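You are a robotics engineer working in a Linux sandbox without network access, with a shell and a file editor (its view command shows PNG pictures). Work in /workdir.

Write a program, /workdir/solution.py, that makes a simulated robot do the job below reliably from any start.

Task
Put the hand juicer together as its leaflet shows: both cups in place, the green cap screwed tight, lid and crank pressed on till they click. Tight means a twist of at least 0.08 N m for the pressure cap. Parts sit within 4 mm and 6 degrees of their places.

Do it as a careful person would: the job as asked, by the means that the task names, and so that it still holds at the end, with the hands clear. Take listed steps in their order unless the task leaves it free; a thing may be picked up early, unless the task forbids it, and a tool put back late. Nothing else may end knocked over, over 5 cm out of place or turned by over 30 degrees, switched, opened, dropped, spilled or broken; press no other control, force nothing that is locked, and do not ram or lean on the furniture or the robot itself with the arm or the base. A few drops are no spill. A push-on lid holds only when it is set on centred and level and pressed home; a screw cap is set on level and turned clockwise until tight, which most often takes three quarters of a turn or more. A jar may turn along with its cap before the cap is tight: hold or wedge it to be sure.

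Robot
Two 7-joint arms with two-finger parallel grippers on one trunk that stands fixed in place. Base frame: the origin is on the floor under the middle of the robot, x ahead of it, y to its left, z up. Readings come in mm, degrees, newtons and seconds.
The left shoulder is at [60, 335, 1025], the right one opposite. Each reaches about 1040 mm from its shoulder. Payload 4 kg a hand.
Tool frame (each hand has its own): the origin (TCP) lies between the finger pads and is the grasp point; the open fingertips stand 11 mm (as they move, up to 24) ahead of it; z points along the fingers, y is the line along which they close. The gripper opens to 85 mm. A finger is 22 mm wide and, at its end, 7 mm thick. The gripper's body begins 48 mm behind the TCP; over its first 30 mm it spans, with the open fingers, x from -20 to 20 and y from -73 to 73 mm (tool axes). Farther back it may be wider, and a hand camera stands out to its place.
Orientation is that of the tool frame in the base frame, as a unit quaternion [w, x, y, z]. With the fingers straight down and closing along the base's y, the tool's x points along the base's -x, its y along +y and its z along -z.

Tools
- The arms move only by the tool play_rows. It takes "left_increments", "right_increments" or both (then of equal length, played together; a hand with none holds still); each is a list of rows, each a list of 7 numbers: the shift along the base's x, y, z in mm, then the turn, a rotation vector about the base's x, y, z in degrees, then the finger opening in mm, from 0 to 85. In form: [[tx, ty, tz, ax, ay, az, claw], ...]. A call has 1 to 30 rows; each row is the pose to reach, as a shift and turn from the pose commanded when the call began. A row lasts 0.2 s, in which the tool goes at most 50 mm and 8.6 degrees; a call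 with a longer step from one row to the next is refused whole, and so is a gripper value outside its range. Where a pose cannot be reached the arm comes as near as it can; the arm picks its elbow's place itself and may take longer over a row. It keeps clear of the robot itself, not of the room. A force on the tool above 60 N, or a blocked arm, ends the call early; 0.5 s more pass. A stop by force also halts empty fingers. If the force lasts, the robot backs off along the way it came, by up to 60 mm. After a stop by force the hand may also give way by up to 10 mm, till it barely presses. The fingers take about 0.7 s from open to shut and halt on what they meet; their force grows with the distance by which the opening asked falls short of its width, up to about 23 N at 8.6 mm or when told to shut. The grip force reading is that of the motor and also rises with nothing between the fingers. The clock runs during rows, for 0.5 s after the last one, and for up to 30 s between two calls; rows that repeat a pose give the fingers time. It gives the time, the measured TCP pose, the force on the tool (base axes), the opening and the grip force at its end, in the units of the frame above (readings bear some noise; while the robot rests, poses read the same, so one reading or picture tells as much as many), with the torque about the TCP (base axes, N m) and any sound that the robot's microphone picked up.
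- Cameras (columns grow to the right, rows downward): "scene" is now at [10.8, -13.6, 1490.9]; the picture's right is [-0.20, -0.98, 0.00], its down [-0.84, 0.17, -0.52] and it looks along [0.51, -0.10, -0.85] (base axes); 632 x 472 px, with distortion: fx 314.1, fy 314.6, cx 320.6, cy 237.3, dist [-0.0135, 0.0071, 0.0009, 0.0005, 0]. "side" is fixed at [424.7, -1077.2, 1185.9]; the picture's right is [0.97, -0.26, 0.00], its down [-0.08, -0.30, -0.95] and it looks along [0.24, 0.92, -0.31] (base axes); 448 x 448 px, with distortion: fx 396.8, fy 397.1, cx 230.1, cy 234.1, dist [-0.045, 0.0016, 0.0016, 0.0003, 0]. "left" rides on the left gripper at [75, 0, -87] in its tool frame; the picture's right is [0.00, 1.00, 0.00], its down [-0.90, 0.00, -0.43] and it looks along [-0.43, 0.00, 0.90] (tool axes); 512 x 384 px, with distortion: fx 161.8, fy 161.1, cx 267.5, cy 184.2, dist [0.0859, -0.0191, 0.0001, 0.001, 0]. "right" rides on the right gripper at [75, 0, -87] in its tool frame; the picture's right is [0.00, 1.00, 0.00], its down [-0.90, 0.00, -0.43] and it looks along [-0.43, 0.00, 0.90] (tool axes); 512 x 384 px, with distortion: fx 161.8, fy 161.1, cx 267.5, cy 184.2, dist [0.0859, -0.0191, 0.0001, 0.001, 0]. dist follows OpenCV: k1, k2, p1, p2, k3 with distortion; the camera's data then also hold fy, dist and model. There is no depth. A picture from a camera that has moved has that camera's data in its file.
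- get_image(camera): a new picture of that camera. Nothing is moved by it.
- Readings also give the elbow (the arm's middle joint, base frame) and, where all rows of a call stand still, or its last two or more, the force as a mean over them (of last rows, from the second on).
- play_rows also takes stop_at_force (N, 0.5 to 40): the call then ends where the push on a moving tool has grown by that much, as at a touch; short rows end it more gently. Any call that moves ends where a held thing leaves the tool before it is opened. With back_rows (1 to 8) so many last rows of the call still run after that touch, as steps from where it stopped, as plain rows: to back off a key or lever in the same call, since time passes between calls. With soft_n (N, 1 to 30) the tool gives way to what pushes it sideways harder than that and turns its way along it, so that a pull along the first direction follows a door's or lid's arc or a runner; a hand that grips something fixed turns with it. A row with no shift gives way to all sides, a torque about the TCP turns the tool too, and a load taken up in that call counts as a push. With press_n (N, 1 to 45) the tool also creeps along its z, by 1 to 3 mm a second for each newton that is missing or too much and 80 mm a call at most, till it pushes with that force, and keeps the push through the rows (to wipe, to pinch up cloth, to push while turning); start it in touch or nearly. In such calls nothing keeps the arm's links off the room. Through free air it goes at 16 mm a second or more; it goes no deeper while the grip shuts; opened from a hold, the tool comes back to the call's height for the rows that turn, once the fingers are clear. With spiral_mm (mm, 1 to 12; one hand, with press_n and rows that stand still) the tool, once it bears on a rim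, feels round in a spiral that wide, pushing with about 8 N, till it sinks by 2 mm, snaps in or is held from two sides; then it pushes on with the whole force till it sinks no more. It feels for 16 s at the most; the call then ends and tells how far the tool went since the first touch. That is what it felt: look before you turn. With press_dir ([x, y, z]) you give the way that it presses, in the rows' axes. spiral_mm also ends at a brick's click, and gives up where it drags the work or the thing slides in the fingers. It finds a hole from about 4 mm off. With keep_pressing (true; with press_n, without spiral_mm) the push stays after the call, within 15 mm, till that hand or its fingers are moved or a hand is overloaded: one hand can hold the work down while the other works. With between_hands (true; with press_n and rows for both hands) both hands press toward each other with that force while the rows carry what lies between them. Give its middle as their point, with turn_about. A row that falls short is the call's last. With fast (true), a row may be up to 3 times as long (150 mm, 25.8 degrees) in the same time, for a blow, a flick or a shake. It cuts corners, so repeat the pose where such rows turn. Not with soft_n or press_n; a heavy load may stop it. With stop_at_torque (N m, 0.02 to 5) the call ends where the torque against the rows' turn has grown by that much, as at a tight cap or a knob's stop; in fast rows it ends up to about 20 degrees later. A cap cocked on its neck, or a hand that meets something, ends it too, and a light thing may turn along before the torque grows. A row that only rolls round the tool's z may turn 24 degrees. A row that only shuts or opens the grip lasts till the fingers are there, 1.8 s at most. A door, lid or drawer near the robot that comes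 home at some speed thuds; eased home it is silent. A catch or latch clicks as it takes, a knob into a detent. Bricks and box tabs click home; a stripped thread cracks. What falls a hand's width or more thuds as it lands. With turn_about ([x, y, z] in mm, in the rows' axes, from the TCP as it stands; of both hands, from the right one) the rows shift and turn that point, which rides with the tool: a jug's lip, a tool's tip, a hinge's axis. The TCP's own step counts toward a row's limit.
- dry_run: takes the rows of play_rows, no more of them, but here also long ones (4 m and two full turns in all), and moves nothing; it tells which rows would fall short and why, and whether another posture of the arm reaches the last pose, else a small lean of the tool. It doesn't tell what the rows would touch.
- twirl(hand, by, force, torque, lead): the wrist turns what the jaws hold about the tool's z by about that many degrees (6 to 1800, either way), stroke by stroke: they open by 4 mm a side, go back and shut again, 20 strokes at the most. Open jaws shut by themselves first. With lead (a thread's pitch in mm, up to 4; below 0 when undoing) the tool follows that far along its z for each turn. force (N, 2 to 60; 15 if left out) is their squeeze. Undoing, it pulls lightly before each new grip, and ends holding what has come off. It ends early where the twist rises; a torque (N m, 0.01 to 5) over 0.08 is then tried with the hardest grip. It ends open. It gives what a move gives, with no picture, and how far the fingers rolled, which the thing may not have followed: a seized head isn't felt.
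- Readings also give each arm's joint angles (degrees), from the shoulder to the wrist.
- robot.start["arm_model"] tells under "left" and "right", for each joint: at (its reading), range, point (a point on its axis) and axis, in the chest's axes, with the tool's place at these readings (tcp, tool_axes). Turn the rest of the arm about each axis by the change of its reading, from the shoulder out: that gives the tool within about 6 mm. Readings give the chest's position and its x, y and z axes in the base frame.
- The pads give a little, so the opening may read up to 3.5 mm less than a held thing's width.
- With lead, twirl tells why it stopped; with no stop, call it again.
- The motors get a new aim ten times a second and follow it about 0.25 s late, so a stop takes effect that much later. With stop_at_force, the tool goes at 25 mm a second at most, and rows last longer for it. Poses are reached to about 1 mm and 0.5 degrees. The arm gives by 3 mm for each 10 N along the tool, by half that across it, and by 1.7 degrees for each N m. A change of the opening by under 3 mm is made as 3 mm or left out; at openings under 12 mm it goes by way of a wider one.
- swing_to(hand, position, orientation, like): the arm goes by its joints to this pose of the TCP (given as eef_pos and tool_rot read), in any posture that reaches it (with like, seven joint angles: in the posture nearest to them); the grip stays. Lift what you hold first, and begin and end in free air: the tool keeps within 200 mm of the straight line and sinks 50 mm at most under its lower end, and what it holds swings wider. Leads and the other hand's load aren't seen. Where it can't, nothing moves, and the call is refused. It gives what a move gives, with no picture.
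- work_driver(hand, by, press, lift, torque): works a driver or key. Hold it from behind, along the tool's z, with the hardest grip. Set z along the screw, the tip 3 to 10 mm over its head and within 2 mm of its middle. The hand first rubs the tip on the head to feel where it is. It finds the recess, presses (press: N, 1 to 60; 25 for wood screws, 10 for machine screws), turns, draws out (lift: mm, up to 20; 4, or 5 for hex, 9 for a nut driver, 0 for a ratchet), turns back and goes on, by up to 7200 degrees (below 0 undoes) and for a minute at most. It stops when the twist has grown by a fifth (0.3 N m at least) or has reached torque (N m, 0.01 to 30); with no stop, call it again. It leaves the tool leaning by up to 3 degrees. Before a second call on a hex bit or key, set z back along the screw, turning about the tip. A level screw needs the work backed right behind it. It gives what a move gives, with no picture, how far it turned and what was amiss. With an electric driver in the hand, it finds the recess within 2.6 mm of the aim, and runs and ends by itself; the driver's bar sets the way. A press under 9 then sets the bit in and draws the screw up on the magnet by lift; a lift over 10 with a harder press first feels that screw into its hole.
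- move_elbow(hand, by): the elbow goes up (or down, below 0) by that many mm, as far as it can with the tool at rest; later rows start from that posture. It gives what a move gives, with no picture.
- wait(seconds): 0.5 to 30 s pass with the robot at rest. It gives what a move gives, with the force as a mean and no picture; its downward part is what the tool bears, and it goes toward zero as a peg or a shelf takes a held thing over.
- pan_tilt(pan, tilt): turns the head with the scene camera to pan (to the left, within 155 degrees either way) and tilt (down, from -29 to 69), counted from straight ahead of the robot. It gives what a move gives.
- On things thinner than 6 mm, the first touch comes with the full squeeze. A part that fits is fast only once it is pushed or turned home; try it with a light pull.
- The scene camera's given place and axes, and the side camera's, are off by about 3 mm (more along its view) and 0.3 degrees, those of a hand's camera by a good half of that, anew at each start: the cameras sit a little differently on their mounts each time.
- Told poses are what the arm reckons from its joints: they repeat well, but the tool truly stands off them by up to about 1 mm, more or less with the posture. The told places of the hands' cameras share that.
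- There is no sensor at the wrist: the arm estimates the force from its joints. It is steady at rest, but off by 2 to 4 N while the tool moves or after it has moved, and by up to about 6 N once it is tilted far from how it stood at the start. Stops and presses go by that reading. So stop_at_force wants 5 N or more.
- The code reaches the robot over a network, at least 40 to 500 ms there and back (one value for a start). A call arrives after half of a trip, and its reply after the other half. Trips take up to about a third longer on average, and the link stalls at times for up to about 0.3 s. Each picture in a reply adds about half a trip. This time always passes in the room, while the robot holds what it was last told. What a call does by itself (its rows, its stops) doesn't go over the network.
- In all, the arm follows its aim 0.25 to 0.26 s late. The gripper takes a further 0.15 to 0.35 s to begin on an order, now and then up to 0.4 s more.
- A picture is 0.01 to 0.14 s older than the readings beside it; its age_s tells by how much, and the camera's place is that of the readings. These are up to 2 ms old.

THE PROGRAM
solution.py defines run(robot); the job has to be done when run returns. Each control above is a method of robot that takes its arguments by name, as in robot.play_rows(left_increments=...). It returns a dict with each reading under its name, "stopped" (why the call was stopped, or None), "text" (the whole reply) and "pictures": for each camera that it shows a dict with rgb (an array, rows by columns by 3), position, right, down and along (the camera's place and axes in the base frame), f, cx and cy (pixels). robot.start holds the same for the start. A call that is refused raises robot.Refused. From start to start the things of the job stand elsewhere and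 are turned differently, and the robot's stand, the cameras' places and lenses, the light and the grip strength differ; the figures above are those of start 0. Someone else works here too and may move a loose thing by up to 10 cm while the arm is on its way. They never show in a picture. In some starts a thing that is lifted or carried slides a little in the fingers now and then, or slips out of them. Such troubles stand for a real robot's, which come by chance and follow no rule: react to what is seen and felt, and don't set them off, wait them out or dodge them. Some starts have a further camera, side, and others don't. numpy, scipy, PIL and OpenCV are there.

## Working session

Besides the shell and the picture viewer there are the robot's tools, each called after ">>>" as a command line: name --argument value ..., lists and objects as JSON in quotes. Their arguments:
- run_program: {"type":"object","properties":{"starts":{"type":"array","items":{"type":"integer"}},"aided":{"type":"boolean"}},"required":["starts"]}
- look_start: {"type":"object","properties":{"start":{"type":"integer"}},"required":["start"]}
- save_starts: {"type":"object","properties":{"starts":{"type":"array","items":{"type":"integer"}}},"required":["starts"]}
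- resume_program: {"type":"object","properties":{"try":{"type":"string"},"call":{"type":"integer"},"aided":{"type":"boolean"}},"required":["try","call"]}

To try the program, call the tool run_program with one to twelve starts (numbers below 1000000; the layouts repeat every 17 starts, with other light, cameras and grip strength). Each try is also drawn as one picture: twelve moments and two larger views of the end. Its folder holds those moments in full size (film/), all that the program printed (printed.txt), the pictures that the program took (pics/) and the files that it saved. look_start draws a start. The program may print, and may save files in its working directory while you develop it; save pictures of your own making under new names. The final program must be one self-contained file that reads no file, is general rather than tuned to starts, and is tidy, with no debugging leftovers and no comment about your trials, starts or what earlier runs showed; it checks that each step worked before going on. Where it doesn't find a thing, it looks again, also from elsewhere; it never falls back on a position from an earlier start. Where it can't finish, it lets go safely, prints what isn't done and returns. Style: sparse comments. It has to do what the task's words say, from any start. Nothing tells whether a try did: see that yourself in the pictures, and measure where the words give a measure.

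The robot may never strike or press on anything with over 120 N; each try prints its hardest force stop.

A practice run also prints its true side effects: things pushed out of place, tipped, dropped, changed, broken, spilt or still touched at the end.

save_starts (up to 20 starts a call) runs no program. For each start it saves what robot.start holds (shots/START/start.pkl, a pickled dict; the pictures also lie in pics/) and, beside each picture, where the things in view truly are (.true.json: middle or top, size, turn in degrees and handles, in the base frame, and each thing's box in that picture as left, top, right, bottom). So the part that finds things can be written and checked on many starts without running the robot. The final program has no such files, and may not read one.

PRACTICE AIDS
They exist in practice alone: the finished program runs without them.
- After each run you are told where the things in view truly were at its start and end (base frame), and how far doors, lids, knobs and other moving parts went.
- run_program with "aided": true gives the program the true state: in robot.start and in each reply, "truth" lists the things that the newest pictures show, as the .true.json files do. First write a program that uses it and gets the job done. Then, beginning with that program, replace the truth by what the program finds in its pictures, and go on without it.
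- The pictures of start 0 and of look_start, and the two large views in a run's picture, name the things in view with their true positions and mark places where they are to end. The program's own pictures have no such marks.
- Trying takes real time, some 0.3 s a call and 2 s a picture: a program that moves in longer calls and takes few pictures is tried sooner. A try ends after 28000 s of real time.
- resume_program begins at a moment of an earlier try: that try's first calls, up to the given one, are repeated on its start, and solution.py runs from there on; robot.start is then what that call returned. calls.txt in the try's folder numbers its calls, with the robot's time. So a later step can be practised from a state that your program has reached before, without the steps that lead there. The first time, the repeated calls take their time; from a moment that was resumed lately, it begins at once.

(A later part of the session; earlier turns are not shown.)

```bash
cd /workdir/dev; cat e_find.py; cat rl.py
```

```text
# ---------------------------------------------------------------- finding things

LOOSE, CELL = (8, 8, 6, 12, 12, 12), 4.0
CERTAIN, SURE, LIKELY = 0.48, 0.33, 0.2
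FAINT = ("clear", "brown", "steel")
UNLIKE = {"green": ("grey", "pale", "black", "orange", None), "orange": ("grey", "pale", "black", "steel", None),
          "brown": ("grey", "pale"), "black": ("pale",), "steel": ("pale",)}


def tilt_of(T):
    return angle(T[:3, 2], UP)


def floor_plan(height):
    return np.mgrid[150:1200:CELL, -780:780:CELL, height:height + 0.5][..., 0].transpose(1, 2, 0)


def mosaic(views, grid, layers):
    """For the places of a grid, the weighted sums of the values and of the masks that layers gives for each view."""
    found, seen = np.zeros((2,) + grid.shape[:2])
    for view in views:
        (values, mask), uv = layers(view), view.project(grid)
        weight = np.minimum(1, (2 * view.focal[0] / norm(grid - view.eye)) ** 2) * unit(view.eye - grid)[..., 2] ** 2
        found += sample(values * mask, uv) * weight
        seen += sample(mask, uv) * weight
    return found, seen


class World:
    """Where each thing is believed to be."""

    def __init__(self):
        self.poses, self.table, self.upset, self.lost = {}, None, set(), {}

    def others(self, *without):
        return [(SHAPES[n], T) for n, T in self.poses.items() if n not in without]

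    def middle(self, name):
        return apply(self.poses[name], SHAPES[name].middle)

    def ground(self, points, margin=0.0):
        def over(name):
            local = np.abs(apply(inv(self.poses[name]), points)[..., :2])
            return (local < SHAPES[name].solids[0].half[:2] + margin).all(-1)

        return np.where(over("stand"), BOARD_Z + DECK, np.where(over("board"), BOARD_Z, TABLE_Z))

    def brink(self, points):
        """From 1 at the table's edge to 0 well inside: how easily a thing that tumbles there ends on the floor."""
        inside = TABLE.solids[0].half - np.abs(apply(inv(self.table), points))
        return np.exp(-np.maximum(inside[..., :2].min(-1), 0) / 75)

    def level_at(self, points, name):
        """The height at which that part would rest, be it on the stand's drum or on what stands there."""
        middle, height = self.poses["stand"][:2, 3], self.ground(points)
        height = np.where(norm(points[..., :2] - middle) < 76, BOARD_Z + DRUM, height)
        for other, radius, top in (("bowl", 52, 5), ("seal", 20, 9), ("strainer", 40, 4), ("lid", 59, 26)):
            if other != name and other in self.poses and norm(self.poses[other][:2, 3] - middle) < 10:
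                height = np.where(norm(points[..., :2] - middle) < radius, self.poses[other][2, 3] + top, height)
        return height

    def rested(self, name, T):
        hull = apply(T, SHAPES[name].hull)
        return shift(z=self.level_at(hull.mean(0), name) - hull[:, 2].min()) @ T

    def lose(self, name):
        self.lost[name] = apply(self.rested(name, self.poses.pop(name)), SHAPES[name].middle)
        self.upset.add(name)

    def shadows(self):
        """Points round the places where parts that fell onto the juicer may stick up, as long as they are not found."""
        dome = 125 * unit(np.mgrid[-4:5, -4:5, 1:5].reshape(3, -1).T)
        return [place + dome for name, place in self.lost.items() if name not in self.poses and place[2] > BOARD_Z + DRUM]

    def find_fixture(self, name, view, xs, ys, yaws, z, lean=0.0):
        shape, others = SHAPES[name], self.others(name, "board")
        tries = [scan(shape, shift(x, y, z) @ rz(yaw) @ ry(lean), [view], (), 60, 6, False)
                 for x in xs for y in ys for yaw in yaws]
        poses = [fit(shape, T, [view], (20, 20, 0, 0, 0, 6), others, (5, 4, 3, 2, 1.5))
                 for _, T in sorted(tries, key=lambda t: -t[0])[:8]]
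        score, T = max(((support(shape, T, [view], others)[0], T) for T in poses), key=lambda t: t[0])
        if score > 0.3:
            self.poses[name] = T
        return score > 0.3

    def find_stand(self, view):
        return self.find_fixture("stand", view, range(380, 800, 110), range(-330, 340, 110), range(-180, 0, 9), BOARD_Z)

    def refitted(self, name, views, radius=18, swing=4):
        """The pose of a level thing near where it was."""
        shape, others, T = SHAPES[name], self.others(name, "board"), self.poses[name]
        tries = [scan(shape, nudged(T, np.r_[0, 0, 0, 0, 0, a]), views, others, radius, 2, False) for a in np.linspace(-swing, swing, 9)]
        return fit(shape, max(tries, key=lambda t: t[0])[1], views, (3, 3, 0, 0, 0, swing / 4), others, (3, 2, 1.5, 1.2))

    def find_surroundings(self, views):
        """From an overview whose first picture is the head's: the cameras' mounts, the stand, the leaflet, the board."""
        head, stand = views[0], SHAPES["stand"]
        first = self.poses["stand"]
        calibrate(views[1:], stand, first, np.zeros(6), 0.0)
        self.poses["stand"] = self.refitted("stand", views[1:])
        head.mount[:3, 3] += (self.poses["stand"] - first)[:3, 3] @ head.pose[:3, :3]
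        T = calibrate(views, stand, self.poses["stand"], (3, 3, 0.5, 0, 0, 1), 0.1)
        pin = Shape(stand.solids[3], gap=2)
        self.poses["stand"] = max((T, T @ rz(180)), key=lambda T: support(pin, T, views)[0])
        if self.find_fixture("leaflet", head, range(700, 1000, 110), range(-550, 560, 110), range(-20, 21, 4), TABLE_Z, LEAFLET_LEAN):
            self.poses["leaflet"] = self.refitted("leaflet", views)
        self.poses["board"] = self.find_slab(SHAPES["board"], views, lambda v: v.tones[..., 1], range(-110, -70))
        self.poses["board"] = self.refitted("board", views, 8)
        self.poses["ring"] = self.poses["board"] @ shift(*RING)
        for view in views:
            view.balance(self.poses["board"])
        self.table = self.find_slab(TABLE, views, lambda v: np.clip(v.tones[..., 0] - v.tones[..., 2], -0.3, 0.3), range(-96, -83))

    def find_slab(self, shape, views, measure, yaws):
        """The pose near the stand in which the measure drops most across the slab's outline."""
        grid = floor_plan(TABLE_Z + shape.middle[2])
        found, seen = mosaic(views, grid, lambda v: (measure(v), v.free))
        offsets, tries = np.mgrid[-110:111, -165:166, 0:1][..., 0].transpose(1, 2, 0) * CELL, []
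        known = np.minimum(seen * 3, 1)
        for yaw in yaws:
            edge = (np.abs(apply(rz(-yaw), offsets)) - shape.solids[0].half)[..., :2].max(-1)
            inside, outside = (cv2.filter2D(found / (seen + 1e-6) * known, -1, 1.0 * band) / (cv2.filter2D(known, -1, 1.0 * band) + 1e-6)
                               for band in (np.abs(edge + 7) < 7, np.abs(edge - 7) < 7))
            contrast = np.where(norm(grid - self.poses["stand"][:3, 3]) < 300, inside - outside, -np.inf)
            tries.append((contrast.max(), shift(*grid.reshape(-1, 3)[contrast.argmax(), :2], TABLE_Z) @ rz(yaw)))
        return max(tries, key=lambda t: t[0])[1]

    def odd_colour(self, view, name):
        """How much more of the part's colour the pixels have than board or table, and which of them count."""
        colour = LOOKS[name].colour
        table, board, taken = np.zeros((3,) + view.free.shape, np.uint8)
        view.paint(table, apply(self.table, TABLE.skin))
        view.paint(board, apply(self.poses["board"], SHAPES["board"].skin))
        for other, T in self.others(name, "board"):
            for solid, corners in zip(other.solids, other.corners):
                if other is SHAPES["leaflet"] or solid.colour not in UNLIKE.get(colour, ()):
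                    view.paint(taken, apply(T, filled(corners) if len(corners) == 8 else corners))
        mask = view.free * table * (1 - cv2.dilate(taken, np.ones((5, 5), np.uint8)))
        like = view.like(colour)
        usual = [np.median(like[part]) if part.any() else 0 for part in (mask * board > 0, mask * (1 - board) > 0)]
        return like - np.where(board, *usual).astype(np.float32), mask

    def haunts(self, name):
        """A grid of places for the part, and which of them count: those near the board, or all if it may have tumbled."""
        grid = floor_plan(0)
        grid[..., 2] = self.level_at(grid, name) + 0.8 * self.anchor(name)[2]
        beyond = np.abs(apply(inv(self.poses["board"]), grid)) - SHAPES["board"].solids[0].half
        return grid, (beyond[..., :2] < 130).all(-1) | (name in self.upset)

    def spots(self, name, views):
        """Places where the part's colour stands out all round and no known thing accounts for it, the best first."""
        radius, (grid, possible) = LOOKS[name].radius, self.haunts(name)
        found, seen = mosaic(views, grid, lambda v: self.odd_colour(v, name))
        found, seen = (cv2.GaussianBlur(x, (0, 0), 0.5 * radius / CELL) for x in (found, seen))
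        level, reach = found / (seen + 0.2), (1.6 * radius + 10) / CELL
        around = [np.roll(level, np.round(reach * vec(np.cos(a), np.sin(a))).astype(int), (0, 1)) for a in np.arange(8) * np.pi / 4]
        peaks = level - np.maximum(np.sort(around, 0)[-3], 0)
        peaks[(peaks < cv2.dilate(peaks, np.ones((11, 11), np.uint8))) | ~possible] = 0
        order = np.argsort(-peaks.ravel())[:10]
        return [grid.reshape(-1, 3)[i] for i in order if peaks.ravel()[i] > max(0.01, 0.15 * peaks.max())]

    def anchor(self, name):
        shape = SHAPES[name]
        return shape.skin[shape.colours == LOOKS[name].colour].mean(0)

    def tilts(self, name):
        return [tilt for tilt in LOOKS[name].tilts if tilt < 180 or name in self.upset]

    def rests(self, name, spot, tilt):
        shape, anchor = SHAPES[name], self.anchor(name)
        count = int(np.clip(shape.radius * 0.6, 12, 72)) if tilt % 180 or shape.keyed else 1
        turns = [rz(yaw) @ ry(tilt) for yaw in np.arange(count) * 360 / count]
        return [self.rested(name, frame(spot - apply(T, anchor)) @ T) for T in turns]

    def tipped(self, name, T):
        """The pose T tipped over the board's edge, if it is near one."""
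        shape, board = SHAPES[name], self.poses["board"]
        middle = apply(inv(board) @ T, shape.middle)
        for k, half in enumerate((410, 165)):
            if abs(abs(middle[k]) - half) < 0.8 * shape.radius:
                outward = board[:3, k] * np.sign(middle[k])
                for tilt in (12, 25):
                    P = nudged(T, np.r_[0, 0, 0, np.cross(UP, outward) * tilt], shape.middle)
                    yield shift(z=TABLE_Z + 2 - apply(P, shape.hull)[:, 2].min()) @ P

    def crowded(self, name, T):
        """Whether the pose T reaches into another thing, or into or behind the leaflet."""
        skin = apply(T, SHAPES[name].skin[::3])
        if "leaflet" in self.poses:
            p = apply(inv(self.poses["leaflet"]), skin)
            if ((p[:, 0] > 4) & (np.abs(p[:, 1]) < 210)).mean() > 0.05:
                return True
        return any((shape.distance(apply(inv(P), skin)) < -4).mean() > 0.1 for shape, P in self.others(name)
                   if norm(apply(P, shape.middle) - skin[0]) < shape.radius + 2 * SHAPES[name].radius)

    def score(self, name, T, views):
        shape, others = SHAPES[name], self.others(name)
        return support(shape, T, views, others)[0] * np.sqrt(colouring(shape, T, views, others))

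    def settle(self, name, T, views, reaches=(5, 4, 3, 2, 1.5, 1.2)):
        """Fits a loose part's pose; one that is nearly upright on the board or table is made exactly so."""
        shape, others = SHAPES[name], self.others(name)
        T = fit(shape, T, views, LOOSE[:5] + (12 * shape.keyed,), others, reaches, T[:3, :3])
        level = self.rested(name, frame(T[:3, 3]) @ rz(heading(T[:3, 0])))
        if tilt_of(T) < 12 and abs(level[2, 3] - T[2, 3]) < 5:
            level = shift(*(apply(T, shape.middle) - apply(level, shape.middle))[:2]) @ level
            level = fit(shape, level, views, (4, 4, 0.3, 0, 0, 4 * shape.keyed), others, reaches[-3:])
            if support(shape, level, views, others)[0] > 0.92 * support(shape, T, views, others)[0]:
                return level
        return T if shape.keyed else frame(T[:3, 3]) @ rz(heading(T[:3, 2])) @ ry(tilt_of(T))

    @staticmethod
    def nearest(views, spot, others):
        return sorted((v for v in views if v.shows(spot, others)), key=lambda v: norm(v.eye - spot) / v.focal[0])[:5]

    def search_at(self, name, spot, views):
        """Poses for a loose part near the spot, each with its score."""
        shape, others = SHAPES[name], self.others(name)
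        near = self.nearest(views, spot, others)
        tries = [[scan(shape, T, near[:4], others, 21, 3) for T in self.rests(name, spot, tilt)] for tilt in self.tilts(name) if near]
        best, found = max([s for group in tries for s, _ in group], default=0), []
        for group in tries:
            for s, T in sorted(group, key=lambda t: -t[0])[:3]:
                if s > max(0.5 * best, 0.02):
                    starts = [self.rested(name, T)] + [scan(shape, P, near[:4], others, 12, 3)[1] for P in self.tipped(name, T)]
                    found += [self.settle(name, P, near) for P in starts]
        return [(self.score(name, T, near), T) for T in found if not self.crowded(name, T)]

    def best(self, name, found, views):
        """The best of the scored poses, or one that looks much like it: a lid turned round, a cup end for end."""
        score, T = max(found, key=lambda t: t[0], default=(0.0, None))
        if score:
            near, twins = self.nearest(views, T[:3, 3] + 30 * UP, self.others(name)) or views, []
            if name == "lid":
                twins = sorted((T @ rz(a) for a in range(0, 360, 8)), key=lambda P: -self.score(name, P, near))[:2]
            elif name.endswith("cup") and tilt_of(T) > 60:
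                twins = [T @ shift(z=SHAPES[name].hull[:, 2].max()) @ rx(180)]
            for P in (self.settle(name, P, near) for P in twins):
                score, T = max((score, T), (self.score(name, P, near), P), key=lambda t: t[0])
        return score, T

    def orient_cap(self, views):
        """Turns the cap's pose end for end if its hole shows at the wrong end; returns whether an end was seen."""
        T, votes = self.poses["cap"], []
        flipped = T @ shift(z=18) @ rx(180)
        disc = np.array([apply(rz(a), (r, 0, 0)) for r in (1.5, 4, 8.5, 10.5) for a in range(0, 360, 30)])
        slope = disc + UP
        for view, (end, sign) in itertools.product(views, ((T, 1), (flipped, -1))):
            facing = end[:3, 2] @ unit(end[:3, 3] - view.eye)
            if facing > 0.45 and all(view.shows(p, self.others("cap")) for p in apply(end, disc[36::3])):
                tone = sample(view.tones[..., 1], view.project(apply(end, disc)))
                odd = tone[:24] - slope[:24] @ np.linalg.lstsq(slope[24:], tone[24:], rcond=None)[0]
                votes.append(facing * sign * np.sign(np.sqrt(np.mean(odd ** 2)) - 0.16))
        note("ends", "cap", votes=votes)
        if sum(votes) < 0:
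            self.poses["cap"] = self.settle("cap", flipped, views, (2, 1.5, 1.2))
        return bool(votes)

    def search(self, name, views, spots=()):
        """The best pose for a loose part where its colour shows or at the given spots, with its score."""
        found = []
        for spot in self.spots(name, views) + list(spots):
            found += self.search_at(name, spot, views)
            if any(score > CERTAIN for score, _ in found):
                break
        return self.best(name, found, views)

    def lodged(self, name, views):
        """The best pose for a part that has caught on the juicer at some slant and height."""
        shape, others, spot = SHAPES[name], self.others(name), self.poses["stand"][:3, 3] + 150 * UP
        near = self.nearest(views, spot, ())[:4]
        tilts = range(10, 125 if name == "auger" else 90, 11)
        turns = [rz(yaw) @ ry(tilt) for tilt in tilts for yaw in np.arange(0, 360, 11 / np.sin(np.radians(tilt)))]
        poses = [shift(z=40) @ self.rested(name, frame(spot - apply(T, self.anchor(name))) @ T) for T in turns]
        tries = sorted((scan(shape, T, near, others, 44, 4, lifts=range(-40, 41, 10)) for T in poses if near), key=lambda t: -t[0])
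        found = [self.settle(name, T, near) for _, T in tries[:20]]
        note("lodged", name, scores=[self.score(name, T, near) for T in found[:20]])
        return self.best(name, [(self.score(name, T, near), T) for T in found], views)

    def hunt(self, name, views, spots=()):
        """Like search; where a faint colour does not lead to the part, its outline is tried all over the table."""
        shape, others, (grid, possible) = SHAPES[name], self.others(name), self.haunts(name)
        places = grid[::10, ::10][(possible & (self.brink(grid) < 1))[::10, ::10]]
        best = self.search(name, views, spots)
        if best[0] < CERTAIN and name in self.lost and name != "bowl":
            best = max(best, self.lodged(name, views), key=lambda t: t[0])
        for tilt in self.tilts(name):
            if best[0] < SURE and LOOKS[name].colour in FAINT:
                sights = ((spot, self.nearest(views, spot, others)[:3]) for spot in places)
                matches = [max(scan(shape, T, near, others, 21, 3)[0] for T in self.rests(name, spot, tilt)) if near else 0 for spot, near in sights]
                found = [hit for spot in places[np.argsort(matches)[-12:]] for hit in self.search_at(name, spot, views)]
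                best = max(best, self.best(name, found, views), key=lambda t: t[0])
        return best

    def find_again(self, name, views):
        """The best pose near the believed one or, if that is a poor match, anywhere in the pictures."""
        T = self.settle(name, self.poses[name], views)
        found = [(self.score(name, T, views), T)] + self.search_at(name, apply(self.poses[name], self.anchor(name)), views)
        near = self.best(name, found, views)
        return near if near[0] > SURE else max(near, self.search(name, views), key=lambda t: t[0])

    def follow(self, names, views):
        """Finds again those of these parts that are no longer seen where they were."""
        for name in names:
            share, length = support(SHAPES[name], self.poses[name], views, self.others(name))
            if length > 100 and share < 0.2:
                score, T = self.find_again(name, views)
                note("follow", name, share=share, score=score, by=0 if T is None else apart(T, self.poses[name])[0])
                if score > SURE:
                    self.poses[name] = T

    def anchored(self, name, point, views):
        """Refits a level thing about a point of it, and gives the views shifted so that each agrees with the result."""
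        def fitted(seen_in, freedom):
            return fit(shape, self.poses[name], seen_in, freedom, self.others(name), (3, 2, 1.5, 1.2),
                       pivot=apply(inv(self.poses[name]), point), focus=70)

        shape = SHAPES[name]
        self.poses[name] = fitted(views, (1.5, 1.5, 0.15, 0, 0, 0.5 * (shape.keyed and name != "stand")))
        return [v.shifted((self.poses[name] - fitted([v], (0.7, 0.7, 0.7, 0, 0, 0)))[:3, 3]) for v in views]
"""helpers to reload a run's log"""
import os; os.environ['OMP_NUM_THREADS']=os.environ['OPENBLAS_NUM_THREADS']='1'
from load import *
G=build(['a_geom','b_hand','b_parts','c_vision','d_arm','e_find','f_plan','g_job']); globals().update({k:v for k,v in G.items() if k!='__name__'})
cv2.setNumThreads(1)
from view import sheet,label,virt,proj
TN={'bowl':'juicer bowl','lid':'juicer lid','seal':'seal ring','cap':'pressure cap','stand':'juicer stand','board':'juicer board','leaflet':'juicer leaflet'}
def rlog(run):
    L=pickle.load(open(glob.glob(f'/workdir/runs/{run}*/log.pkl')[0],'rb'))
    for l in L: l['pic']['rgb']=cv2.imdecode(l['pic']['rgb'],1)
    return L
def mkview(l,mounts=None,board=None):
    c=l['camera']; h=l['hands'].get(c,(None,None))
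    v=View(l['pic'],(mounts or l['mounts'])[c],h[0],h[1],[x for k,x in l['hands'].items() if k!=c])
    board=l['poses'].get('board') if board is None else board
    return v.balance(board) if board is not None else v
def boxmid(k): h=SHAPES[k].hull; return (h.min(0)+h.max(0))/2
def tru(l,k): return l['truth'].get(TN.get(k,k))
def crop(l,c,half,N=300,draw=(),up=(0,0,1),mounts=None,tag=''):
    """upright crop around c; draw=[(name,T)]"""
    P=dict(l['pic']); v=mkview(l,mounts); Q=v.pose
    P.update(position=Q[:3,3],right=Q[:3,0],down=Q[:3,1],along=Q[:3,2],cx=P['cx']-.5,cy=P['cy']-.5)
    a=unit(vec(*c)-Q[:3,3]); up=vec(*up)
    if abs(a@up)>.97: up=vec(1,0,0)
    W=virt(P,c,half,N,up); im=W['rgb'].copy()
    for (n,T),col in zip(draw,itertools.cycle([(0,255,255),(255,0,255),(255,255,0)])):
        p=SHAPES[n].edges(apply(inv(T),v.eye))[0]
        for u in proj(W,apply(T,p)):
            if abs(u).max()<5000: cv2.circle(im,(int(u[0]*16),int(u[1]*16)),12,col,-1,cv2.LINE_AA,4)
    return label(im,'%d %s %s'%(l['call'],l['camera'][0],tag))
OUT='/workdir/pics/s.png'
def tpose(l,k):
    t=tru(l,k); R=rz(t['yaw']); return frame(vec(*t['centre'])-apply(R,boxmid(k)*vec(1,1,0))-UP*(t['centre'][2]-t['foot_top_z'][0]))@R
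```

```bash
cd /workdir/dev; sed -n 1,330p g_job.py
```

```text
# ---------------------------------------------------------------- the job

# For each part, in the leaflet's order: what guides it, its pose on that, from how high it is led in,
# how far above its seat it is let go, and how far off it may end.
Seat = namedtuple("Seat", "base pose entry short slack")
SEATS = {
    "pulp cup": Seat("stand", shift(-CUP_X, 0, DECK), 6, -1, 2.2),
    "juice cup": Seat("stand", shift(CUP_X, 0, DECK), 6, -1, 2.2),
    "bowl": Seat("stand", shift(z=DRUM), 20, -1, 2.2),
    "cap": Seat("bowl", shift(STUD_X, 0, 29), 8, 0, 3.5),
    "seal": Seat("bowl", shift(z=5), 75, 33, 4.5),
    "strainer": Seat("bowl", shift(z=14), 66, -1, 3.5),
    "auger": Seat("bowl", shift(z=18), 62, -1, 3.5),
    "lid": Seat("auger", shift(z=51), 91, -1, 3.5),
    "pusher": Seat("lid", shift(0, CHUTE_Y, 26.3), 28, -1, 3.5),
    "crank": Seat("auger", shift(z=125), 17, -0.5, 3.5),
}
# For the parts that click: the height of the face to press, the opening to press with, the headings of the fingers.
PRESSES = {"lid": (26.3, 30, (75, 90, 105, 255, 270, 285)), "crank": (21, 0, range(0, 360, 30))}
SLANTS = (0, -8, 8, -16, 16, -24, 24)
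CAP_TURNED = shift(STUD_X, 0, 27)
# Where the cap is too far off for an upright hand, a leaning one makes shorter strokes.
STROKES = [(0, (45, 0, -45), 0)] + [(200 / (first - last) + abs(lean) / 4, (first, (first + last) / 2, last), lean)
                                    for first, last in ((45, -5), (5, -45), (45, 15), (-15, -45)) for lean in SLANTS[1:]]
# For the parts that can swing in their seats: the pivot, the angle that is put up with,
# and the handle that swings them back with its pose, hold and azimuth.
Swing = namedtuple("Swing", "pivot slack handle pose hold azimuth")
SWINGS = {
    "bowl": Swing(vec(0, PIN_Y, 0), 0.9, "cap", CAP_TURNED, 0, 33),
    "lid": Swing(vec(0, 0, 0), 2.2, "lid", np.eye(4), 0, 90),
    "crank": Swing(vec(0, 0, 0), 2.2, "crank", np.eye(4), 1, 90),
}
MISSES = [(0, 0)] * 2 + [apply(rz(a), (r, 0, 0))[:2] for r, first in ((1.3, 0), (2.4, 45)) for a in first + vec(90, 270, 0, 180)]


class Load:
    """A part in a hand; pose is its pose in the tool's frame, and gripped is what that was at first."""

    def __init__(self, name, plan, pose):
        self.name, self.plan, self.arm, self.pose, self.gripped = name, plan, plan.arm, pose, pose
        self.width, self.origin = plan.arm.read("opening"), plan.arm.pose @ pose

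    @property
    def held(self):
        return self.arm.read("opening") > max(0.5 * self.width, self.width - 12)

    @property
    def slid(self):
        return norm(apply(self.pose, self.plan.grasp.point) - apply(self.gripped, self.plan.grasp.point))


class Job:
    def __init__(self, robot):
        self.rig, self.world = Rig(robot), World()
        self.mounts = {camera: np.eye(4) for camera in HANDS + ("scene",)}
        self.offsets = {camera: [] for camera in HANDS}
        self.done, self.failed, self.load = [], [], None
        self.strokes, self.detours = [], 0

    def planner(self, name=None):
        return Planner(self.rig, self.world, name)

    # Moving

    def glide(self, poses):
        """Moves both hands at once, high above everything."""
        if self.rig.play({arm: paced(arm.pose, arm.sweep(arm.pose, T)) + [T] for arm, T in poses.items()}):
            raise Trouble("the arms were stopped: " + self.rig.now["stopped"])

    def laden(self, arm):
        return self.load is not None and self.load.arm is arm

    def route(self, arm, T, opening):
        if self.laden(arm):
            return self.planner(self.load.name).route(arm, T, arm.read("opening"), self.load.pose)
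        return self.planner().route(arm, T, opening)

    def travel(self, arm, T, opening=85.0):
        if arm.flipped and T is not arm.home and not self.laden(arm):
            self.park(arm)
        if not -15 < arm.swivel < 45:
            self.rig.call("move_elbow", hand=arm.side, by=200)
        up, across, down = self.route(arm, T, opening)
        if T is not arm.home and not self.rig.reaches(arm, up + across + down):
            note("out of reach", arm.side, joints=arm.read("joint angles"), to=T[:3, 3], z=T[:3, 2])
            if not arm.flipped:
                self.park(arm)
                up, across, down = self.route(arm, T, opening)
            if not self.rig.reaches(arm, up + across + down):
                raise Trouble("the %s arm cannot get there" % arm.side)
        if arm.grip != opening and not self.laden(arm):
            self.check(arm, self.rig.go(arm, up))
            arm.grip, up = opening, []
        self.check(arm, self.rig.go(arm, up + across))
        if T is not arm.home and arm.read("elbow")[2] < LOWEST_ELBOW:
            self.rig.call("move_elbow", hand=arm.side, by=200)
            if arm.read("elbow")[2] < LOWEST_ELBOW:
                raise Trouble("the %s elbow hangs too low" % arm.side)
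        if apart(arm.pose, T)[0] > 3:
            self.check(arm, self.rig.go(arm, down, 28))
        if np.any(vec(*apart(arm.pose, T)) > (8, 4)):
            raise Trouble("the %s arm did not get there" % arm.side)

    def check(self, arm, stopped=None):
        if self.laden(arm):
            self.world.poses[self.load.name] = arm.pose @ self.load.pose
            if not self.load.held:
                raise Trouble("it slipped out of the fingers")
        if stopped:
            raise Trouble("the %s arm was stopped: %s" % (arm.side, stopped))

    def park(self, arm):
        if apart(arm.pose, arm.home)[0] > 20:
            try:
                self.travel(arm, arm.home)
            except Trouble:
                self.travel(arm.other, arm.other.home)
                self.travel(arm, arm.home)
        self.rig.untwist(arm)

    def ease(self, arm, T, step=5.0, enough=2.0):
        """Moves straight to T till it is held up by something; returns the way left."""
        left = np.inf
        while True:
            stopped = self.rig.go(arm, [T], step, 2.0, stop_at_force=7)
            self.check(arm)
            before, left = left, apart(arm.pose, T)[0]
            if not stopped or left < enough or left > before - 1.5:
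                return left

    # Looking

    def picture(self, arm=None):
        camera = arm.side if arm else "scene"
        picture = self.rig.call("get_image", camera=camera)["pictures"][camera]
        if arm:
            # The told places of a hand and of its camera differ by a small steady amount.
            self.offsets[camera].append(picture["position"] - apply(arm.pose, LENS))
            picture["position"] = picture["position"] - np.clip(np.median(self.offsets[camera], 0), -1.5, 1.5)
        strangers = [(a.pose, a.read("opening")) for a in self.rig.arms if a is not arm]
        view = View(picture, self.mounts[camera], arm and arm.pose, arm and arm.read("opening"), strangers)
        return view.balance(self.world.poses["board"]) if "board" in self.world.poses else view

    def overview(self):
        """Pictures of the whole board from the head and from both hands."""
        def eyes_at(x, y, side):
            T = pointing((0, 0, 0), 180, -12)
            return {arm: frame(vec(x, y + arm.sign * side, height) - apply(T, LENS)) @ T for arm in self.rig.arms}

        height = 1035 + 65 * ("strainer" in self.done)
        self.glide(eyes_at(480, 0, 470))
        for pan, tilt in ((0, 50), (-12, 58), (12, 58), (0, 42)):
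            self.rig.call("pan_tilt", pan=pan, tilt=tilt)
            views = [self.picture()]
            if "stand" in self.world.poses or self.world.find_stand(views[0]):
                break
        else:
            raise Trouble("the stand is not to be seen")
        x, y = self.world.poses["stand"][:2, 3]
        for dx, side in ((-170, 370), (-170, 130), (-20, 130), (-20, 370), (130, 370), (130, 130)):
            self.glide(eyes_at(x + dx, y, side))
            views += [self.picture(arm) for arm in self.rig.arms]
        self.glide({arm: arm.home for arm in self.rig.arms})
        for arm in self.rig.arms:
            self.park(arm)
        return views

    def survey(self):
        world, views = self.world, self.overview()
        world.find_surroundings(views)
        for name in LOOKS:
            score, T = world.hunt(name, views)
            if score > LIKELY:
                world.poses[name] = T
            note("surveyed", name, score=score)

    def peer(self, arms, *sight):
        """Takes one of the arms to a viewpoint; returns which, if any."""
        for arm, T in itertools.islice(self.planner().viewpoints(arms, *sight), 0, 12, 3):
            try:
                self.travel(arm, T)
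                return arm
            except Trouble:
                note("no view", "", why=str(__import__("sys").exc_info()[1]))
                continue
        return None

    def views_of(self, target, size, count=2, slopes=(20, 40), shun=()):
        """Pictures of a place from different sides, if possible not from the points to shun."""
        arms, views = self.rig.arms, []
        self.park(min(arms, key=lambda arm: arm.sign * target[1]))
        for _ in range(count):
            earlier = [*shun, *(v.eye for v in views)]
            arm = self.peer(arms, target, size, 150 + size, slopes, earlier)
            arm = arm or self.peer(arms, target, size, 230 + size, (*slopes, 55), earlier)
            if arm:
                self.park(arm.other)
                views.append(self.picture(arm))
                arms = [arm]
        if not views:
            raise Trouble("no hand can look there")
        return views

    def look_widely(self, name, everywhere):
        world = self.world
        place = world.middle(name) if name in world.poses else world.lost.get(name)
        if everywhere or place is None:
            for arm in self.rig.arms:
                self.park(arm)
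            views = self.overview()
        else:
            views = self.views_of(place, 120, 4, (15, 35))
        spots = [] if place is None else place + np.mgrid[-80:81:40, -80:81:40, 0:1].reshape(3, -1).T
        score, T = world.hunt(name, views, sorted(spots, key=lambda p: norm(p - place)))
        note("wide", name, score=score, at=None if T is None else T[:3, 3])
        if score > LIKELY / 2:
            world.poses[name] = T

    def locate(self, name):
        """Finds the part exactly, looking ever more widely; returns the close pictures of it."""
        world, views = self.world, []
        for stage in range(4):
            if stage or name not in world.poses:
                self.look_widely(name, stage > 1)
            for _ in range(2 * (name in world.poses)):
                aim = world.middle(name)
                views = self.views_of(aim, SHAPES[name].radius, shun=[v.eye for v in views])
                score, T = world.find_again(name, views)
                if score > LIKELY:
                    world.poses[name] = T
                note("located", name, score=score, by=norm(world.middle(name) - aim))
                if score > (LIKELY if stage else SURE) and norm(world.middle(name) - aim) < 30:
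                    world.follow([n for n in LOOKS if n in world.poses and n != name and n not in self.done
                                  and norm(world.middle(n) - aim) < 250], views)
                    return self.see_cap_end(views) if name == "cap" else views
                if score < LIKELY:
                    break
        raise Lost("it is not to be found")

    def see_cap_end(self, views):
        """Only its hole tells the cap's ends apart, so the pictures have to show one of them."""
        while not self.world.orient_cap(views) and len(views) < 5:
            middle, axis = self.world.middle("cap"), self.world.poses["cap"][:3, 2]
            flanks = [middle + UP + side * np.cross(axis, UP) for side in (-1, 1)]
            views = views + self.views_of(middle, 20, 1, (45, 60), flanks + [v.eye for v in views[2:]])
        return views

    def in_hand(self, views, depths=()):
        """Measures how the part sits in the fingers, where it may have slid or swung.

        depths are further shifts to try along the first line of sight.
        """
        load, tool = self.load, self.load.arm.pose
        shape, others, pivot = SQUEEZED.get(load.name, SHAPES[load.name]), self.world.others(load.name), load.plan.grasp.point
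        freedom = 2, 1, 2, 1.5, 3, 1.5 + 1.5 * shape.keyed

        def fitted(P):
            return fit(shape, P, views, freedom, others, (4, 3, 2, 1.5, 1.2), tool[:3, :3], pivot)

        sight = unit(apply(tool @ load.pose, pivot) - views[0].eye)
        slides = 0 * UP, -6 * UP, 5 * tool[:3, 0], -5 * tool[:3, 0], *(depth * sight for depth in depths)
        guesses = [(norm(slide) + abs(swing) * (1 if views[1:] else 3), nudged(tool @ load.pose, np.r_[slide, tool[:3, 1] * swing], pivot))
                   for slide in slides for swing in (0, -10, 10)]
        guesses += [(min(drop, 12), shift(z=-drop) @ tool @ load.gripped) for drop in (0, 12, 18, 24)]
        tries = [(doubt, fitted(P)) for doubt, P in guesses]
        P = fitted(max(tries, key=lambda t: support(shape, t[1], views, others)[0] - 0.003 * t[0])[1])
        note("in hand", load.name, support=support(shape, P, views, others),
             moved=np.r_[apply(inv(tool) @ P, pivot) - apply(load.pose, pivot), turn_of((inv(tool) @ P @ inv(load.pose))[:3, :3])])
        self.world.poses[load.name], load.pose = P, inv(tool) @ P

    def seat_of(self, name, like=None):
        """The part's pose when it is in place; a round part keeps the heading that it has in the pose like."""
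        seat = self.world.poses[SEATS[name].base] @ SEATS[name].pose
        return seat if like is None or SHAPES[name].keyed else seat @ rz(heading((inv(seat) @ like)[:3, 0]))

    def swung(self, name, degrees):
        return nudged(self.seat_of(name), np.r_[0, 0, 0, 0, 0, degrees], SWINGS[name].pivot)

    def carry(self, name, T):
        """Gives a thing a new pose, and with it the parts that are in place on it."""
        poses = self.world.poses
        for rider in self.done:
            if SEATS[rider].base == name:
                self.carry(rider, T @ inv(poses[name]) @ poses[rider])
        poses[name] = T

    def keep_track(self, views):
        """Makes sure that the stand is still where it was."""
        world, stand = self.world, SHAPES["stand"]
        share, length = support(stand, world.poses["stand"], views, world.others("stand"))
        note("track", "stand", share=share, length=length)
        if length > 400 and share < 0.2:
            T = world.refitted("stand", views, 106, 12)
            if support(stand, T, views, world.others("stand"))[0] > max(0.25, 1.8 * share):
                self.carry("stand", T)
                raise Trouble("the stand has moved")

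    def anchored(self, name, views):
        base, _, entry, _, _ = SEATS[name]
        self.keep_track(views)
        return self.world.anchored(base, self.seat_of(name)[:3, 3] + UP * entry, views)

    def seated(self, name, views):
        """Measures how the part sits in its place; returns whether it does."""
        world, shape = self.world, SHAPES[name]
        if norm(world.poses[name][:3, 3] - self.seat_of(name)[:3, 3]) > 15:
            return False
        views = self.anchored(name, views)
        seat, others = self.seat_of(name), world.others(name)
        starts = [self.swung(name, a) for a in (0, -3, 3, -6, 6, -9, 9)] if name in SWINGS else [seat]
        fits = [fit(shape, P, views, (3, 3, 2, 2, 2, 3 * shape.keyed), others) for P in starts + [world.poses[name]]]
        share, T = max(((support(shape, P, views, others)[0], P) for P in fits), key=lambda t: t[0])
        off, pivot = inv(seat) @ T, SWINGS[name].pivot if name in SWINGS else 0 * UP
        yaw, done = heading(off[:3, 0]) * shape.keyed, name in self.done
        good = (share > 0.15 and norm((apply(off, pivot) - pivot)[:2]) < SEATS[name].slack + done and abs(off[2, 3]) < 3.5 + 2 * done
                and tilt_of(off) < 4.5 + done + 4.5 * (name == "crank") and abs(yaw) < (12 if done or name in PRESSES else 4))
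        if good or not done:
            self.carry(name, seat @ shift(*off[:2, 3]) @ rz(yaw) if good else T)
        note("seated" if good else "NOT SEATED", name, share=share, off=off[:3, 3], tilt=tilt_of(off), yaw=yaw)
        return good

    # Handling

    def choose(self, name):
        """A plan that takes the part to its seat, or else one step nearer to a pose from which that can be done."""
        planner, (_, _, entry, short, _) = self.planner(name), SEATS[name]
        heights, turns = (short, short + 9, short + 18) if short > 0 else (0,), (0,) if SHAPES[name].keyed else range(0, 360, 15)
        goals = [self.seat_of(name) @ shift(z=z) @ rz(a) for z in heights for a in turns]
```

```bash
cd /workdir/dev; sed -n 330,640p g_job.py; cat b_parts.py
```

```text
        goals = [self.seat_of(name) @ shift(z=z) @ rz(a) for z in heights for a in turns]
        prices = np.repeat(np.arange(len(heights)), len(turns))
        rise = entry - short + 14
        direct, other = planner.plan(goals, prices, rise, seating_price, self.failed), None
        if not direct or direct.cost > 9:
            other = planner.regrasp(self.failed, planner.seating_costs(goals, rise))
        if other and (not direct or other.cost + 6 + 4 * self.detours < direct.cost):
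            self.detours += 1
            return other, False
        if not direct:
            raise Trouble("there is no way to take it")
        return direct, True

    def pick(self, name, plan, views):
        arm, grasp, world, shape = plan.arm, plan.grasp, self.world, SHAPES[name]
        self.park(arm.other)
        self.failed.append((arm, world.poses[name] @ grasp.tool))
        self.travel(arm, backed(self.planner(name).at_part(world.poses[name], grasp), 45), plan.opening)
        view = self.picture(arm)
        P = fit(shape, world.poses[name], views + [view], (1.5, 1.5, 0.3, 0.3, 0.3, 1.5 * shape.keyed), world.others(name), (2, 1.5, 1.2))
        score = world.score(name, P, [view])
        note("pregrasp", name, score=score)
        if score < SURE:
            better, elsewhere = world.find_again(name, [view])
            note("pregrasp again", name, score=better, by=apart(elsewhere, P)[0])
            here, there = (apply(Q, shape.middle) - view.eye for Q in (P, elsewhere))
            if score < LIKELY / 2 or better > 1.3 * score and norm(np.cross(there, unit(here))) > 7:
                world.poses[name] = elsewhere if better > LIKELY else P
                raise Trouble("it is no longer where it was")
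        world.poses[name], T = P, self.planner(name).at_part(P, grasp)
        self.check(arm, self.rig.go(arm, [backed(T, 40)]))
        if self.ease(arm, T) > 2:
            self.rig.go(arm, [backed(T, 45)], 12)
            raise Trouble("the hand met something on its way")
        width = self.rig.set_grip(arm, 0)
        note("gripped", name, width=width, expected=grasp.hold.width)
        if not -6 < width - grasp.hold.width < 6 or width < 2:
            self.rig.set_grip(arm, plan.opening)
            self.rig.go(arm, [backed(T, 45)], 12)
            raise Trouble("the fingers missed it")
        self.failed.pop()
        self.load = Load(name, plan, inv(T) @ P)
        self.check(arm, self.rig.go(arm, [arm.raised(T, T[2, 3] + 25)], 8))
        self.in_hand([self.picture(arm)])
        if self.load.slid > 14:
            self.ease(arm, T, 2, 4)
            self.let_go()
            world.poses[name] = P
            raise Trouble("it slid in the fingers")

    def bring(self, T):
        """Carries the held part to the tool pose T, first of all away from the table's edge."""
        load, arm = self.load, self.load.arm
        inland = self.planner(load.name).inland(arm, load.pose, T)
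        if apart(arm.pose, inland)[0] > 1:
            note("inland", load.name, by=inland[:3, 3] - arm.pose[:3, 3], brink=self.world.brink(apply(inland @ load.pose, SHAPES[load.name].middle)))
            self.check(arm, self.rig.go(arm, [inland]))
        self.travel(arm, T)

    def let_go(self):
        arm, self.load = self.load.arm, None
        self.rig.set_grip(arm, arm.read("opening") + 11)
        self.check(arm, self.rig.go(arm, [backed(arm.pose, 45)], 12))

    def set_down(self, goal):
        load, arm = self.load, self.load.arm
        self.failed.append((arm, goal @ load.plan.grasp.tool))
        self.bring(shift(z=25) @ goal @ inv(load.pose))
        self.failed.pop()
        self.in_hand([self.picture(arm)])
        T = goal @ inv(load.pose)
        T = shift(z=max(-0.5, 1 - self.planner(load.name).hand_over_floor(T, load.width))) @ T
        self.check(arm, self.rig.go(arm, [shift(z=12) @ T], 10))
        self.ease(arm, T, 2, 4)
        note("set down", load.name, left=apart(arm.pose, T)[0])
        self.world.upset.add(load.name)
        self.let_go()

    def lower(self, T):
        """Leads the held part down its guide to the tool pose T; returns the way left."""
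        arm, (_, _, entry, short, _) = self.load.arm, SEATS[self.load.name]
        if short > 0:
            short = (self.load.plan.goal - self.seat_of(self.load.name))[2, 3]
        self.check(arm, self.rig.go(arm, [shift(z=entry + 4) @ T], 5))
        left = self.ease(arm, shift(z=max(entry - 12, short)) @ T, 1.2, 3)
        if entry - 12 > short and left < 3:
            return self.ease(arm, shift(z=short) @ T, 3, 3)
        return arm.pose[2, 3] - T[2, 3] - short

    def insert(self):
        """Seats the held part while the other hand watches; returns pictures of the result."""
        load, arm, name = self.load, self.load.arm, self.load.name
        entry = SEATS[name].entry

        def aim():
            return self.seat_of(name, load.plan.goal) @ inv(load.pose)

        self.bring(shift(z=entry + 14) @ aim())
        below = np.vstack([apply(shift(z=-d) @ arm.pose, hand_cloud()) for d in (entry / 2, entry + 14)])
        watchers = (self.peer([arm.other], self.world.poses[name][:3, 3], 45, distance, (55, 70), [apply(arm.pose, LENS)], below)
                    for distance in (230, 310))
        eyes = [arm, *itertools.islice(filter(None, watchers), 1)]
        for attempt, miss in enumerate(MISSES):
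            depths = (-12, -6, 6, 12) if attempt and len(eyes) > 1 else ()
            self.in_hand(self.anchored(name, [self.picture(eye) for eye in eyes]), depths)
            note("base", SEATS[name].base, eyes=len(eyes))
            T = shift(*miss) @ aim()
            left = self.lower(T)
            note("lowered", name, left=left, force=arm.read("ft_force"))
            if left < 4.5:
                self.let_go()
                self.world.poses[name] = self.seat_of(name)
                views = [self.picture(eye) for eye in eyes]
                self.park(arm.other)
                return views
            peek(self, eyes[-1])
            self.check(arm, self.rig.go(arm, [shift(z=entry + 14) @ T], 8))
        raise Trouble("it does not go in")

    def recover(self):
        """After a trouble: sets down what is still held, or notes where it fell."""
        load, world = self.load, self.world
        if load and load.held:
            tilts = sorted(LOOKS[load.name].tilts, key=lambda t: abs(abs(t) - tilt_of(world.poses[load.name])))[:2]
            places = (self.planner(load.name).place_for(load, tilt, self.failed) for tilt in tilts)
            self.park(load.arm.other)
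            self.set_down(next((P for P in places if P is not None), load.origin))
        elif load:
            self.load = None
            world.lose(load.name)

    # Fastening

    def hand_round(self, name, P, hold, ways):
        """Brings open fingers round a part at P in the best of these ways: a price, azimuths to turn through and a lean.

        Returns the arm and its poses at those azimuths.
        """
        choices = [(price, [P @ grasp_by(name, hold, a + flip, lean, 0).tool for a in azimuths])
                   for price, azimuths, lean in ways for flip in (0, 180)]
        opening = HOLDS[name][hold].width + 15
        arm, poses = self.planner(name).handiest(choices, opening, 45)
        self.park(arm.other)
        self.travel(arm, backed(poses[0], 45), opening)
        if self.ease(arm, poses[0]) > 2:
            raise Trouble("the hand met something on its way")
        return arm, poses

    def screw(self):
        """Turns the cap clockwise, stroke by stroke, till it keeps resisting with well over the twist asked."""
        P = self.world.poses["bowl"] @ CAP_TURNED
        arm, poses = self.hand_round("cap", P, 0, STROKES)
        stroke = apart(poses[0], poses[-1])[1]
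        while sum(self.strokes[-5:]) < 4 and len(self.strokes) * stroke < 2500:
            self.check(arm, self.rig.go(arm, poses[:1]))
            if not 24 < self.rig.set_grip(arm, 0) < 35:
                self.rig.set_grip(arm, 44)
                raise Trouble("the fingers missed it")
            stopped = self.rig.twist(arm, stroke, P[:3, 3], stop_at_torque=0.25)
            at_once = bool(stopped) and apart(arm.pose, poses[0])[1] < 0.45 * stroke
            if stopped:
                self.rig.twist(arm, 8, P[:3, 3])
            held = arm.read("moment")[2]
            self.rig.set_grip(arm, 44)
            self.strokes.append(at_once or held - arm.read("moment")[2] > 0.12)
            note("stroke", "cap", n=len(self.strokes), rolled=apart(arm.pose, poses[0])[1], held=held, twist=held - arm.read("moment")[2])
        self.check(arm, self.rig.go(arm, [backed(arm.pose, 45)], 12))
        if sum(self.strokes[-5:]) < 4:
            print("The cap was not felt to get tight.")

    def inspect(self, name):
        return self.seated(name, self.views_of(self.world.middle(name), SHAPES[name].radius * 0.8, 2, (30, 45)))

    def true_up(self, name):
        """Fingers that close on a part's handle where that belongs swing the part back, unless it has clicked."""
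        _, slack, handle, pose, hold, azimuth = SWINGS[name]
        aim = 0.0
        for attempt in range(4):
            off = inv(self.seat_of(name)) @ self.world.poses[name]
            yaw, aside = heading(off[:3, 0]), norm(off[:2, 3]) * (name == "bowl")
            note("true?", name, yaw=yaw, aside=aside)
            if self.rig.clicks or max(abs(yaw) / slack, aside / 1.8) < (1, 1, 1.3, 2)[attempt]:
                return True
            aim -= 0.7 * np.clip(yaw, -1.5 * slack, 1.5 * slack) * (attempt > 0)
            P = self.world.poses[name]
            arm, (T,) = self.hand_round(handle, P @ pose, hold, [(abs(lean) / 8, (azimuth,), lean) for lean in SLANTS])
            opening = arm.grip
            self.check(arm, self.rig.go(arm, [self.swung(name, aim) @ inv(P) @ T], 3, 3))
            # Let go by a little at first, so that the part cannot spring aside.
            self.rig.set_grip(arm, self.rig.set_grip(arm, 0) + 3.5)
            self.rig.set_grip(arm, opening)
            self.check(arm, self.rig.go(arm, [backed(arm.pose, 45)], 12))
            if not self.inspect(name):
                break
        return False

    def centre(self, name):
        return self.inspect(name) and self.true_up(name)

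    def press(self, name):
        """Presses the part home with the fingertips, right on its axis, till it clicks."""
        top, opening, headings = PRESSES[name]
        P = self.world.poses[name]
        tools = [(abs(lean) / 8, touching(apply(P, (0, 0, top)), frame(R=P[:3, :3]) @ rz(a) @ DOWN @ ry(lean), opening))
                 for a in headings for lean in SLANTS]
        rise = 70 if opening else 30
        arm, (T,) = self.planner().handiest([(price, [shift(z=6) @ T]) for price, T in tools], opening, rise)
        self.park(arm.other)
        self.travel(arm, shift(z=rise) @ T, opening)
        self.ease(arm, T)
        left = self.ease(arm, shift(z=-10) @ T, 1.5, 7)
        for force in (22, 30, 40):
            if left < 9 and (force == 22 or not self.rig.clicks):
                self.rig.play({arm: [arm.pose] * 6}, press_n=force, press_dir=[0, 0, -1])
                note("pressed", name, left=left, force=arm.read("ft_force"), at=arm.pose[:3, 3] - T[:3, 3] + 6 * UP, lean=angle(T[:3, 2], -UP))
        self.rig.go(arm, [shift(z=10) @ arm.pose, shift(z=rise) @ T], 10)
        if not self.rig.clicks:
            raise Trouble("it does not click")

    # The steps

    def put_in_place(self, name):
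        """One try at it; returns whether the part is in place."""
        views = self.locate(name)
        if self.seated(name, views):
            return True
        plan, final = self.choose(name)
        note("plan", name, arm=plan.arm.side, kind=plan.grasp.kind, cost=plan.cost, final=final, opening=plan.opening, goal=plan.goal[:3, 3])
        self.pick(name, plan, views)
        if not final:
            self.set_down(plan.goal)
        return final and self.seated(name, self.insert())

    def install(self, name):
        caught = self.strokes or name in PRESSES and self.rig.clicks
        if not caught and not self.put_in_place(name):
            return False
        if name == "cap":
            self.screw()
        if name in PRESSES:
            if not caught and not self.true_up(name):
                return False
            self.press(name)
        self.done.append(name)
        return True

    def set_aside(self, name):
        views = self.locate(name)
        plan = self.planner(name).regrasp(self.failed)
        if plan:
            note("plan", name, arm=plan.arm.side, kind=plan.grasp.kind, cost=plan.cost, final=False, opening=plan.opening, goal=plan.goal[:3, 3])
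            self.pick(name, plan, views)
            self.set_down(plan.goal)
        return True

    def persist(self, step, name, tries):
        self.rig.clicks, self.strokes, self.detours = 0, [], 0
        while tries > 0:
            try:
                self.recover()
                if step(name):
                    return True
                tries -= 1
            except Trouble as trouble:
                print("Trouble with the %s: %s." % (name, trouble))
                tries -= trouble.tries
        return False

    def make_room(self):
        """Sets aside early any part that will be hard to get at once those before it are in place."""
        seats = {}
        for name, seat in SEATS.items():
            if name in self.world.poses:
                future = copy.copy(self.world)
                future.poses = {**self.world.poses, **seats}
                now, later = (Planner(self.rig, world, name).taking_cost(world.poses[name], grasps(name)) for world in (self.world, future))
                if later > max(6, now + 3):
                    self.persist(self.set_aside, name, 4)
            seats[name] = {**self.world.poses, **seats}[seat.base] @ seat.pose

    def assemble(self):
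        self.make_room()
        for name in SEATS:
            if name not in self.done:
                checkpoint(self, name)
                if not self.persist(self.install, name, 12):
                    raise Trouble("the %s could not be put in place" % name)
                if name in ("cap", "auger", "crank") and not self.persist(self.centre, "bowl", 3):
                    print("The bowl may be off its middle.")

    def withdraw(self, _):
        for arm in sorted(self.rig.arms, key=lambda arm: -arm.pose[2, 3]):
            self.park(arm)
        return True

    def finish(self):
        if not self.persist(self.withdraw, "hands", 4):
            print("The hands could not be taken away.")


def run(robot):
    job = Job(robot)
    try:
        job.survey()
        job.assemble()
    except Exception as trouble:
        print("Stopped: %s. Not done: %s." % (trouble, ", ".join(name for name in SEATS if name not in job.done)))
    job.finish()


# ---------------------------------------------------------------- the juicer

def cup(**look):
    return Shape(Round([(0, 0), (25.3, 0), (28.4, 64), (25.4, 64), (22.5, 3), (0, 3)], (1, 2, 3), (1,), **look))


DECK, DRUM, CUP_X, PIN_Y = 6.0, 80.0, 118.0, 68.1
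STUD_X, CHUTE_Y, KNOB_Y = -104.0, 35.1, -68.0
RING = (286.5, -109.5, 12)  # A low wooden ring that is part of the board.

SHAPES = {
    "stand": Shape(
        Block((-155.3, -85.2, 0), (155.3, 85.2, 4), colour="grey"),
        Round([(0, DECK), (79.2, DECK), (78.9, 73.2), (76.3, DRUM), (0, DRUM)], (1, 3), (1, 2), colour="pale"),
        tube(51.2, 56, 79, 80.1, rims=(2, 3), sides=()), rod(3.9, DRUM, 102, (0, PIN_Y), rims=(2,)),
        *[tube(27.1, 31.6, 5, 6.2, (x, 0), (2, 3), ()) for x in (-CUP_X, CUP_X)], gap=5, keyed=True),
    "pulp cup": cup(colour="black"),
    "juice cup": cup(clear=True, colour="clear"),
    "bowl": Shape(
        Round([(0, 0), (49.4, 0), (58.3, 74.2), (55, 74.2), (47, 8.5), (46, 5), (0, 5)], (1, 2, 3, 4), (1,)),
        Round([(0, 5), (5, 5), (5, 76), (3, 80), (0, 80)], (), (1,)),
        Block((52, -11.6, 7.5), (127, 11.6, 22), colour="orange"),
        Block((-126.5, -11.6, 7.5), (-52, 11.6, 22), colour="black"),
        rod(4.4, 22, 35.2, (STUD_X, 0), rims=(2,)), tube(4.4, 9.3, 6.4, 14.6, (0, PIN_Y)), keyed=True),
    "cap": Shape(Round([(6, 0), (14, 0), (14.2, 16), (13.2, 18), (0, 18), (0, 14), (6, 14)], (0, 1, 3), (1,), colour="green"), gap=2),
    "seal": Shape(tube(6.3, 20, 0, 9, colour="orange"), gap=2),
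    "strainer": Shape(
        Round([(21.2, 0), (21.2, 4), (43.5, 62), (41.9, 62), (19.5, 4), (5.5, 4), (5.5, 0)], (0, 4, 5), (1,), colour="steel"),
        tube(41.9, 45.9, 62, 72, colour="black")),
    "auger": Shape(
        Round([(0, 0), (15, 0), (25, 62), (19.9, 69), (0, 69)], (1, 3), (), colour="brown"),
        Round([(0, 69), (6.9, 69), (6.9, 140), (5.2, 142), (0, 142)], (1, 3), (1,)), gap=2),
    "lid": Shape(
        Round([(7.4, 0), (50.6, 0), (50.6, 8), (59.2, 8), (59.2, 26.3), (7.4, 26.3)], (3, 4, 5), (3,), colour="pale"),
        tube(13.7, 16.3, 26.3, 54, (0, CHUTE_Y), (2, 3)), keyed=True),
    "pusher": Shape(Round([(0, 0), (11.7, 0), (11.7, 28), (16.9, 28), (16.9, 34), (15.1, 43), (0, 43)],
                          (1, 3, 5), (1, 3, 4), colour="orange"), gap=2),
    "crank": Shape(
        rod(12, 0, 21, colour="black"), Block((-7.3, -77.2, 0.6), (7.3, -11, 7.7), colour="black"),
        Round([(0, 7.7), (8.5, 7.7), (11.5, 36), (9.2, 42), (0, 42)], (3,), (1, 2), (0, KNOB_Y), colour="orange"),
        gap=2, keyed=True),
}
SHAPES["board"] = Shape(Block((-410, -165, 0), (410, 165, 12)), gap=12)
SHAPES["ring"] = Shape(tube(17, 20, 0, 5), gap=2)
SHAPES["leaflet"] = Shape(Block((0, -210, 0), (3, 210, 297)), gap=10)
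SQUEEZED = {"seal": Shape(tube(6.3, 19.1, 0, 9, colour="orange"), gap=2)}
TABLE = Shape(Block((-600, -350, -1), (600, 350, 0)), gap=20)

TABLE_Z, BOARD_Z, LEAFLET_LEAN = 740.0, 752.0, 27.0

# For each loose part: its most telling colour, that patch's radius, and the tilts in which it can rest.
Look = namedtuple("Look", "colour radius tilts")
LOOKS = {
    "bowl": Look("orange", 14, (0,)),
    "lid": Look("pale", 50, (0,)),
    "strainer": Look("steel", 35, (0, 69, 50, 180)),
    "pulp cup": Look("black", 28, (0, 87, 180)),
    "auger": Look("brown", 22, (0, 81)),
    "seal": Look("orange", 16, (0, 25)),
    "pusher": Look("orange", 15, (0, 80, 180)),
    "crank": Look("orange", 12, (0, 86, -86)),
    "cap": Look("green", 13, (0, 90, 180)),
    "juice cup": Look("clear", 28, (0, 87, 180)),
}
```

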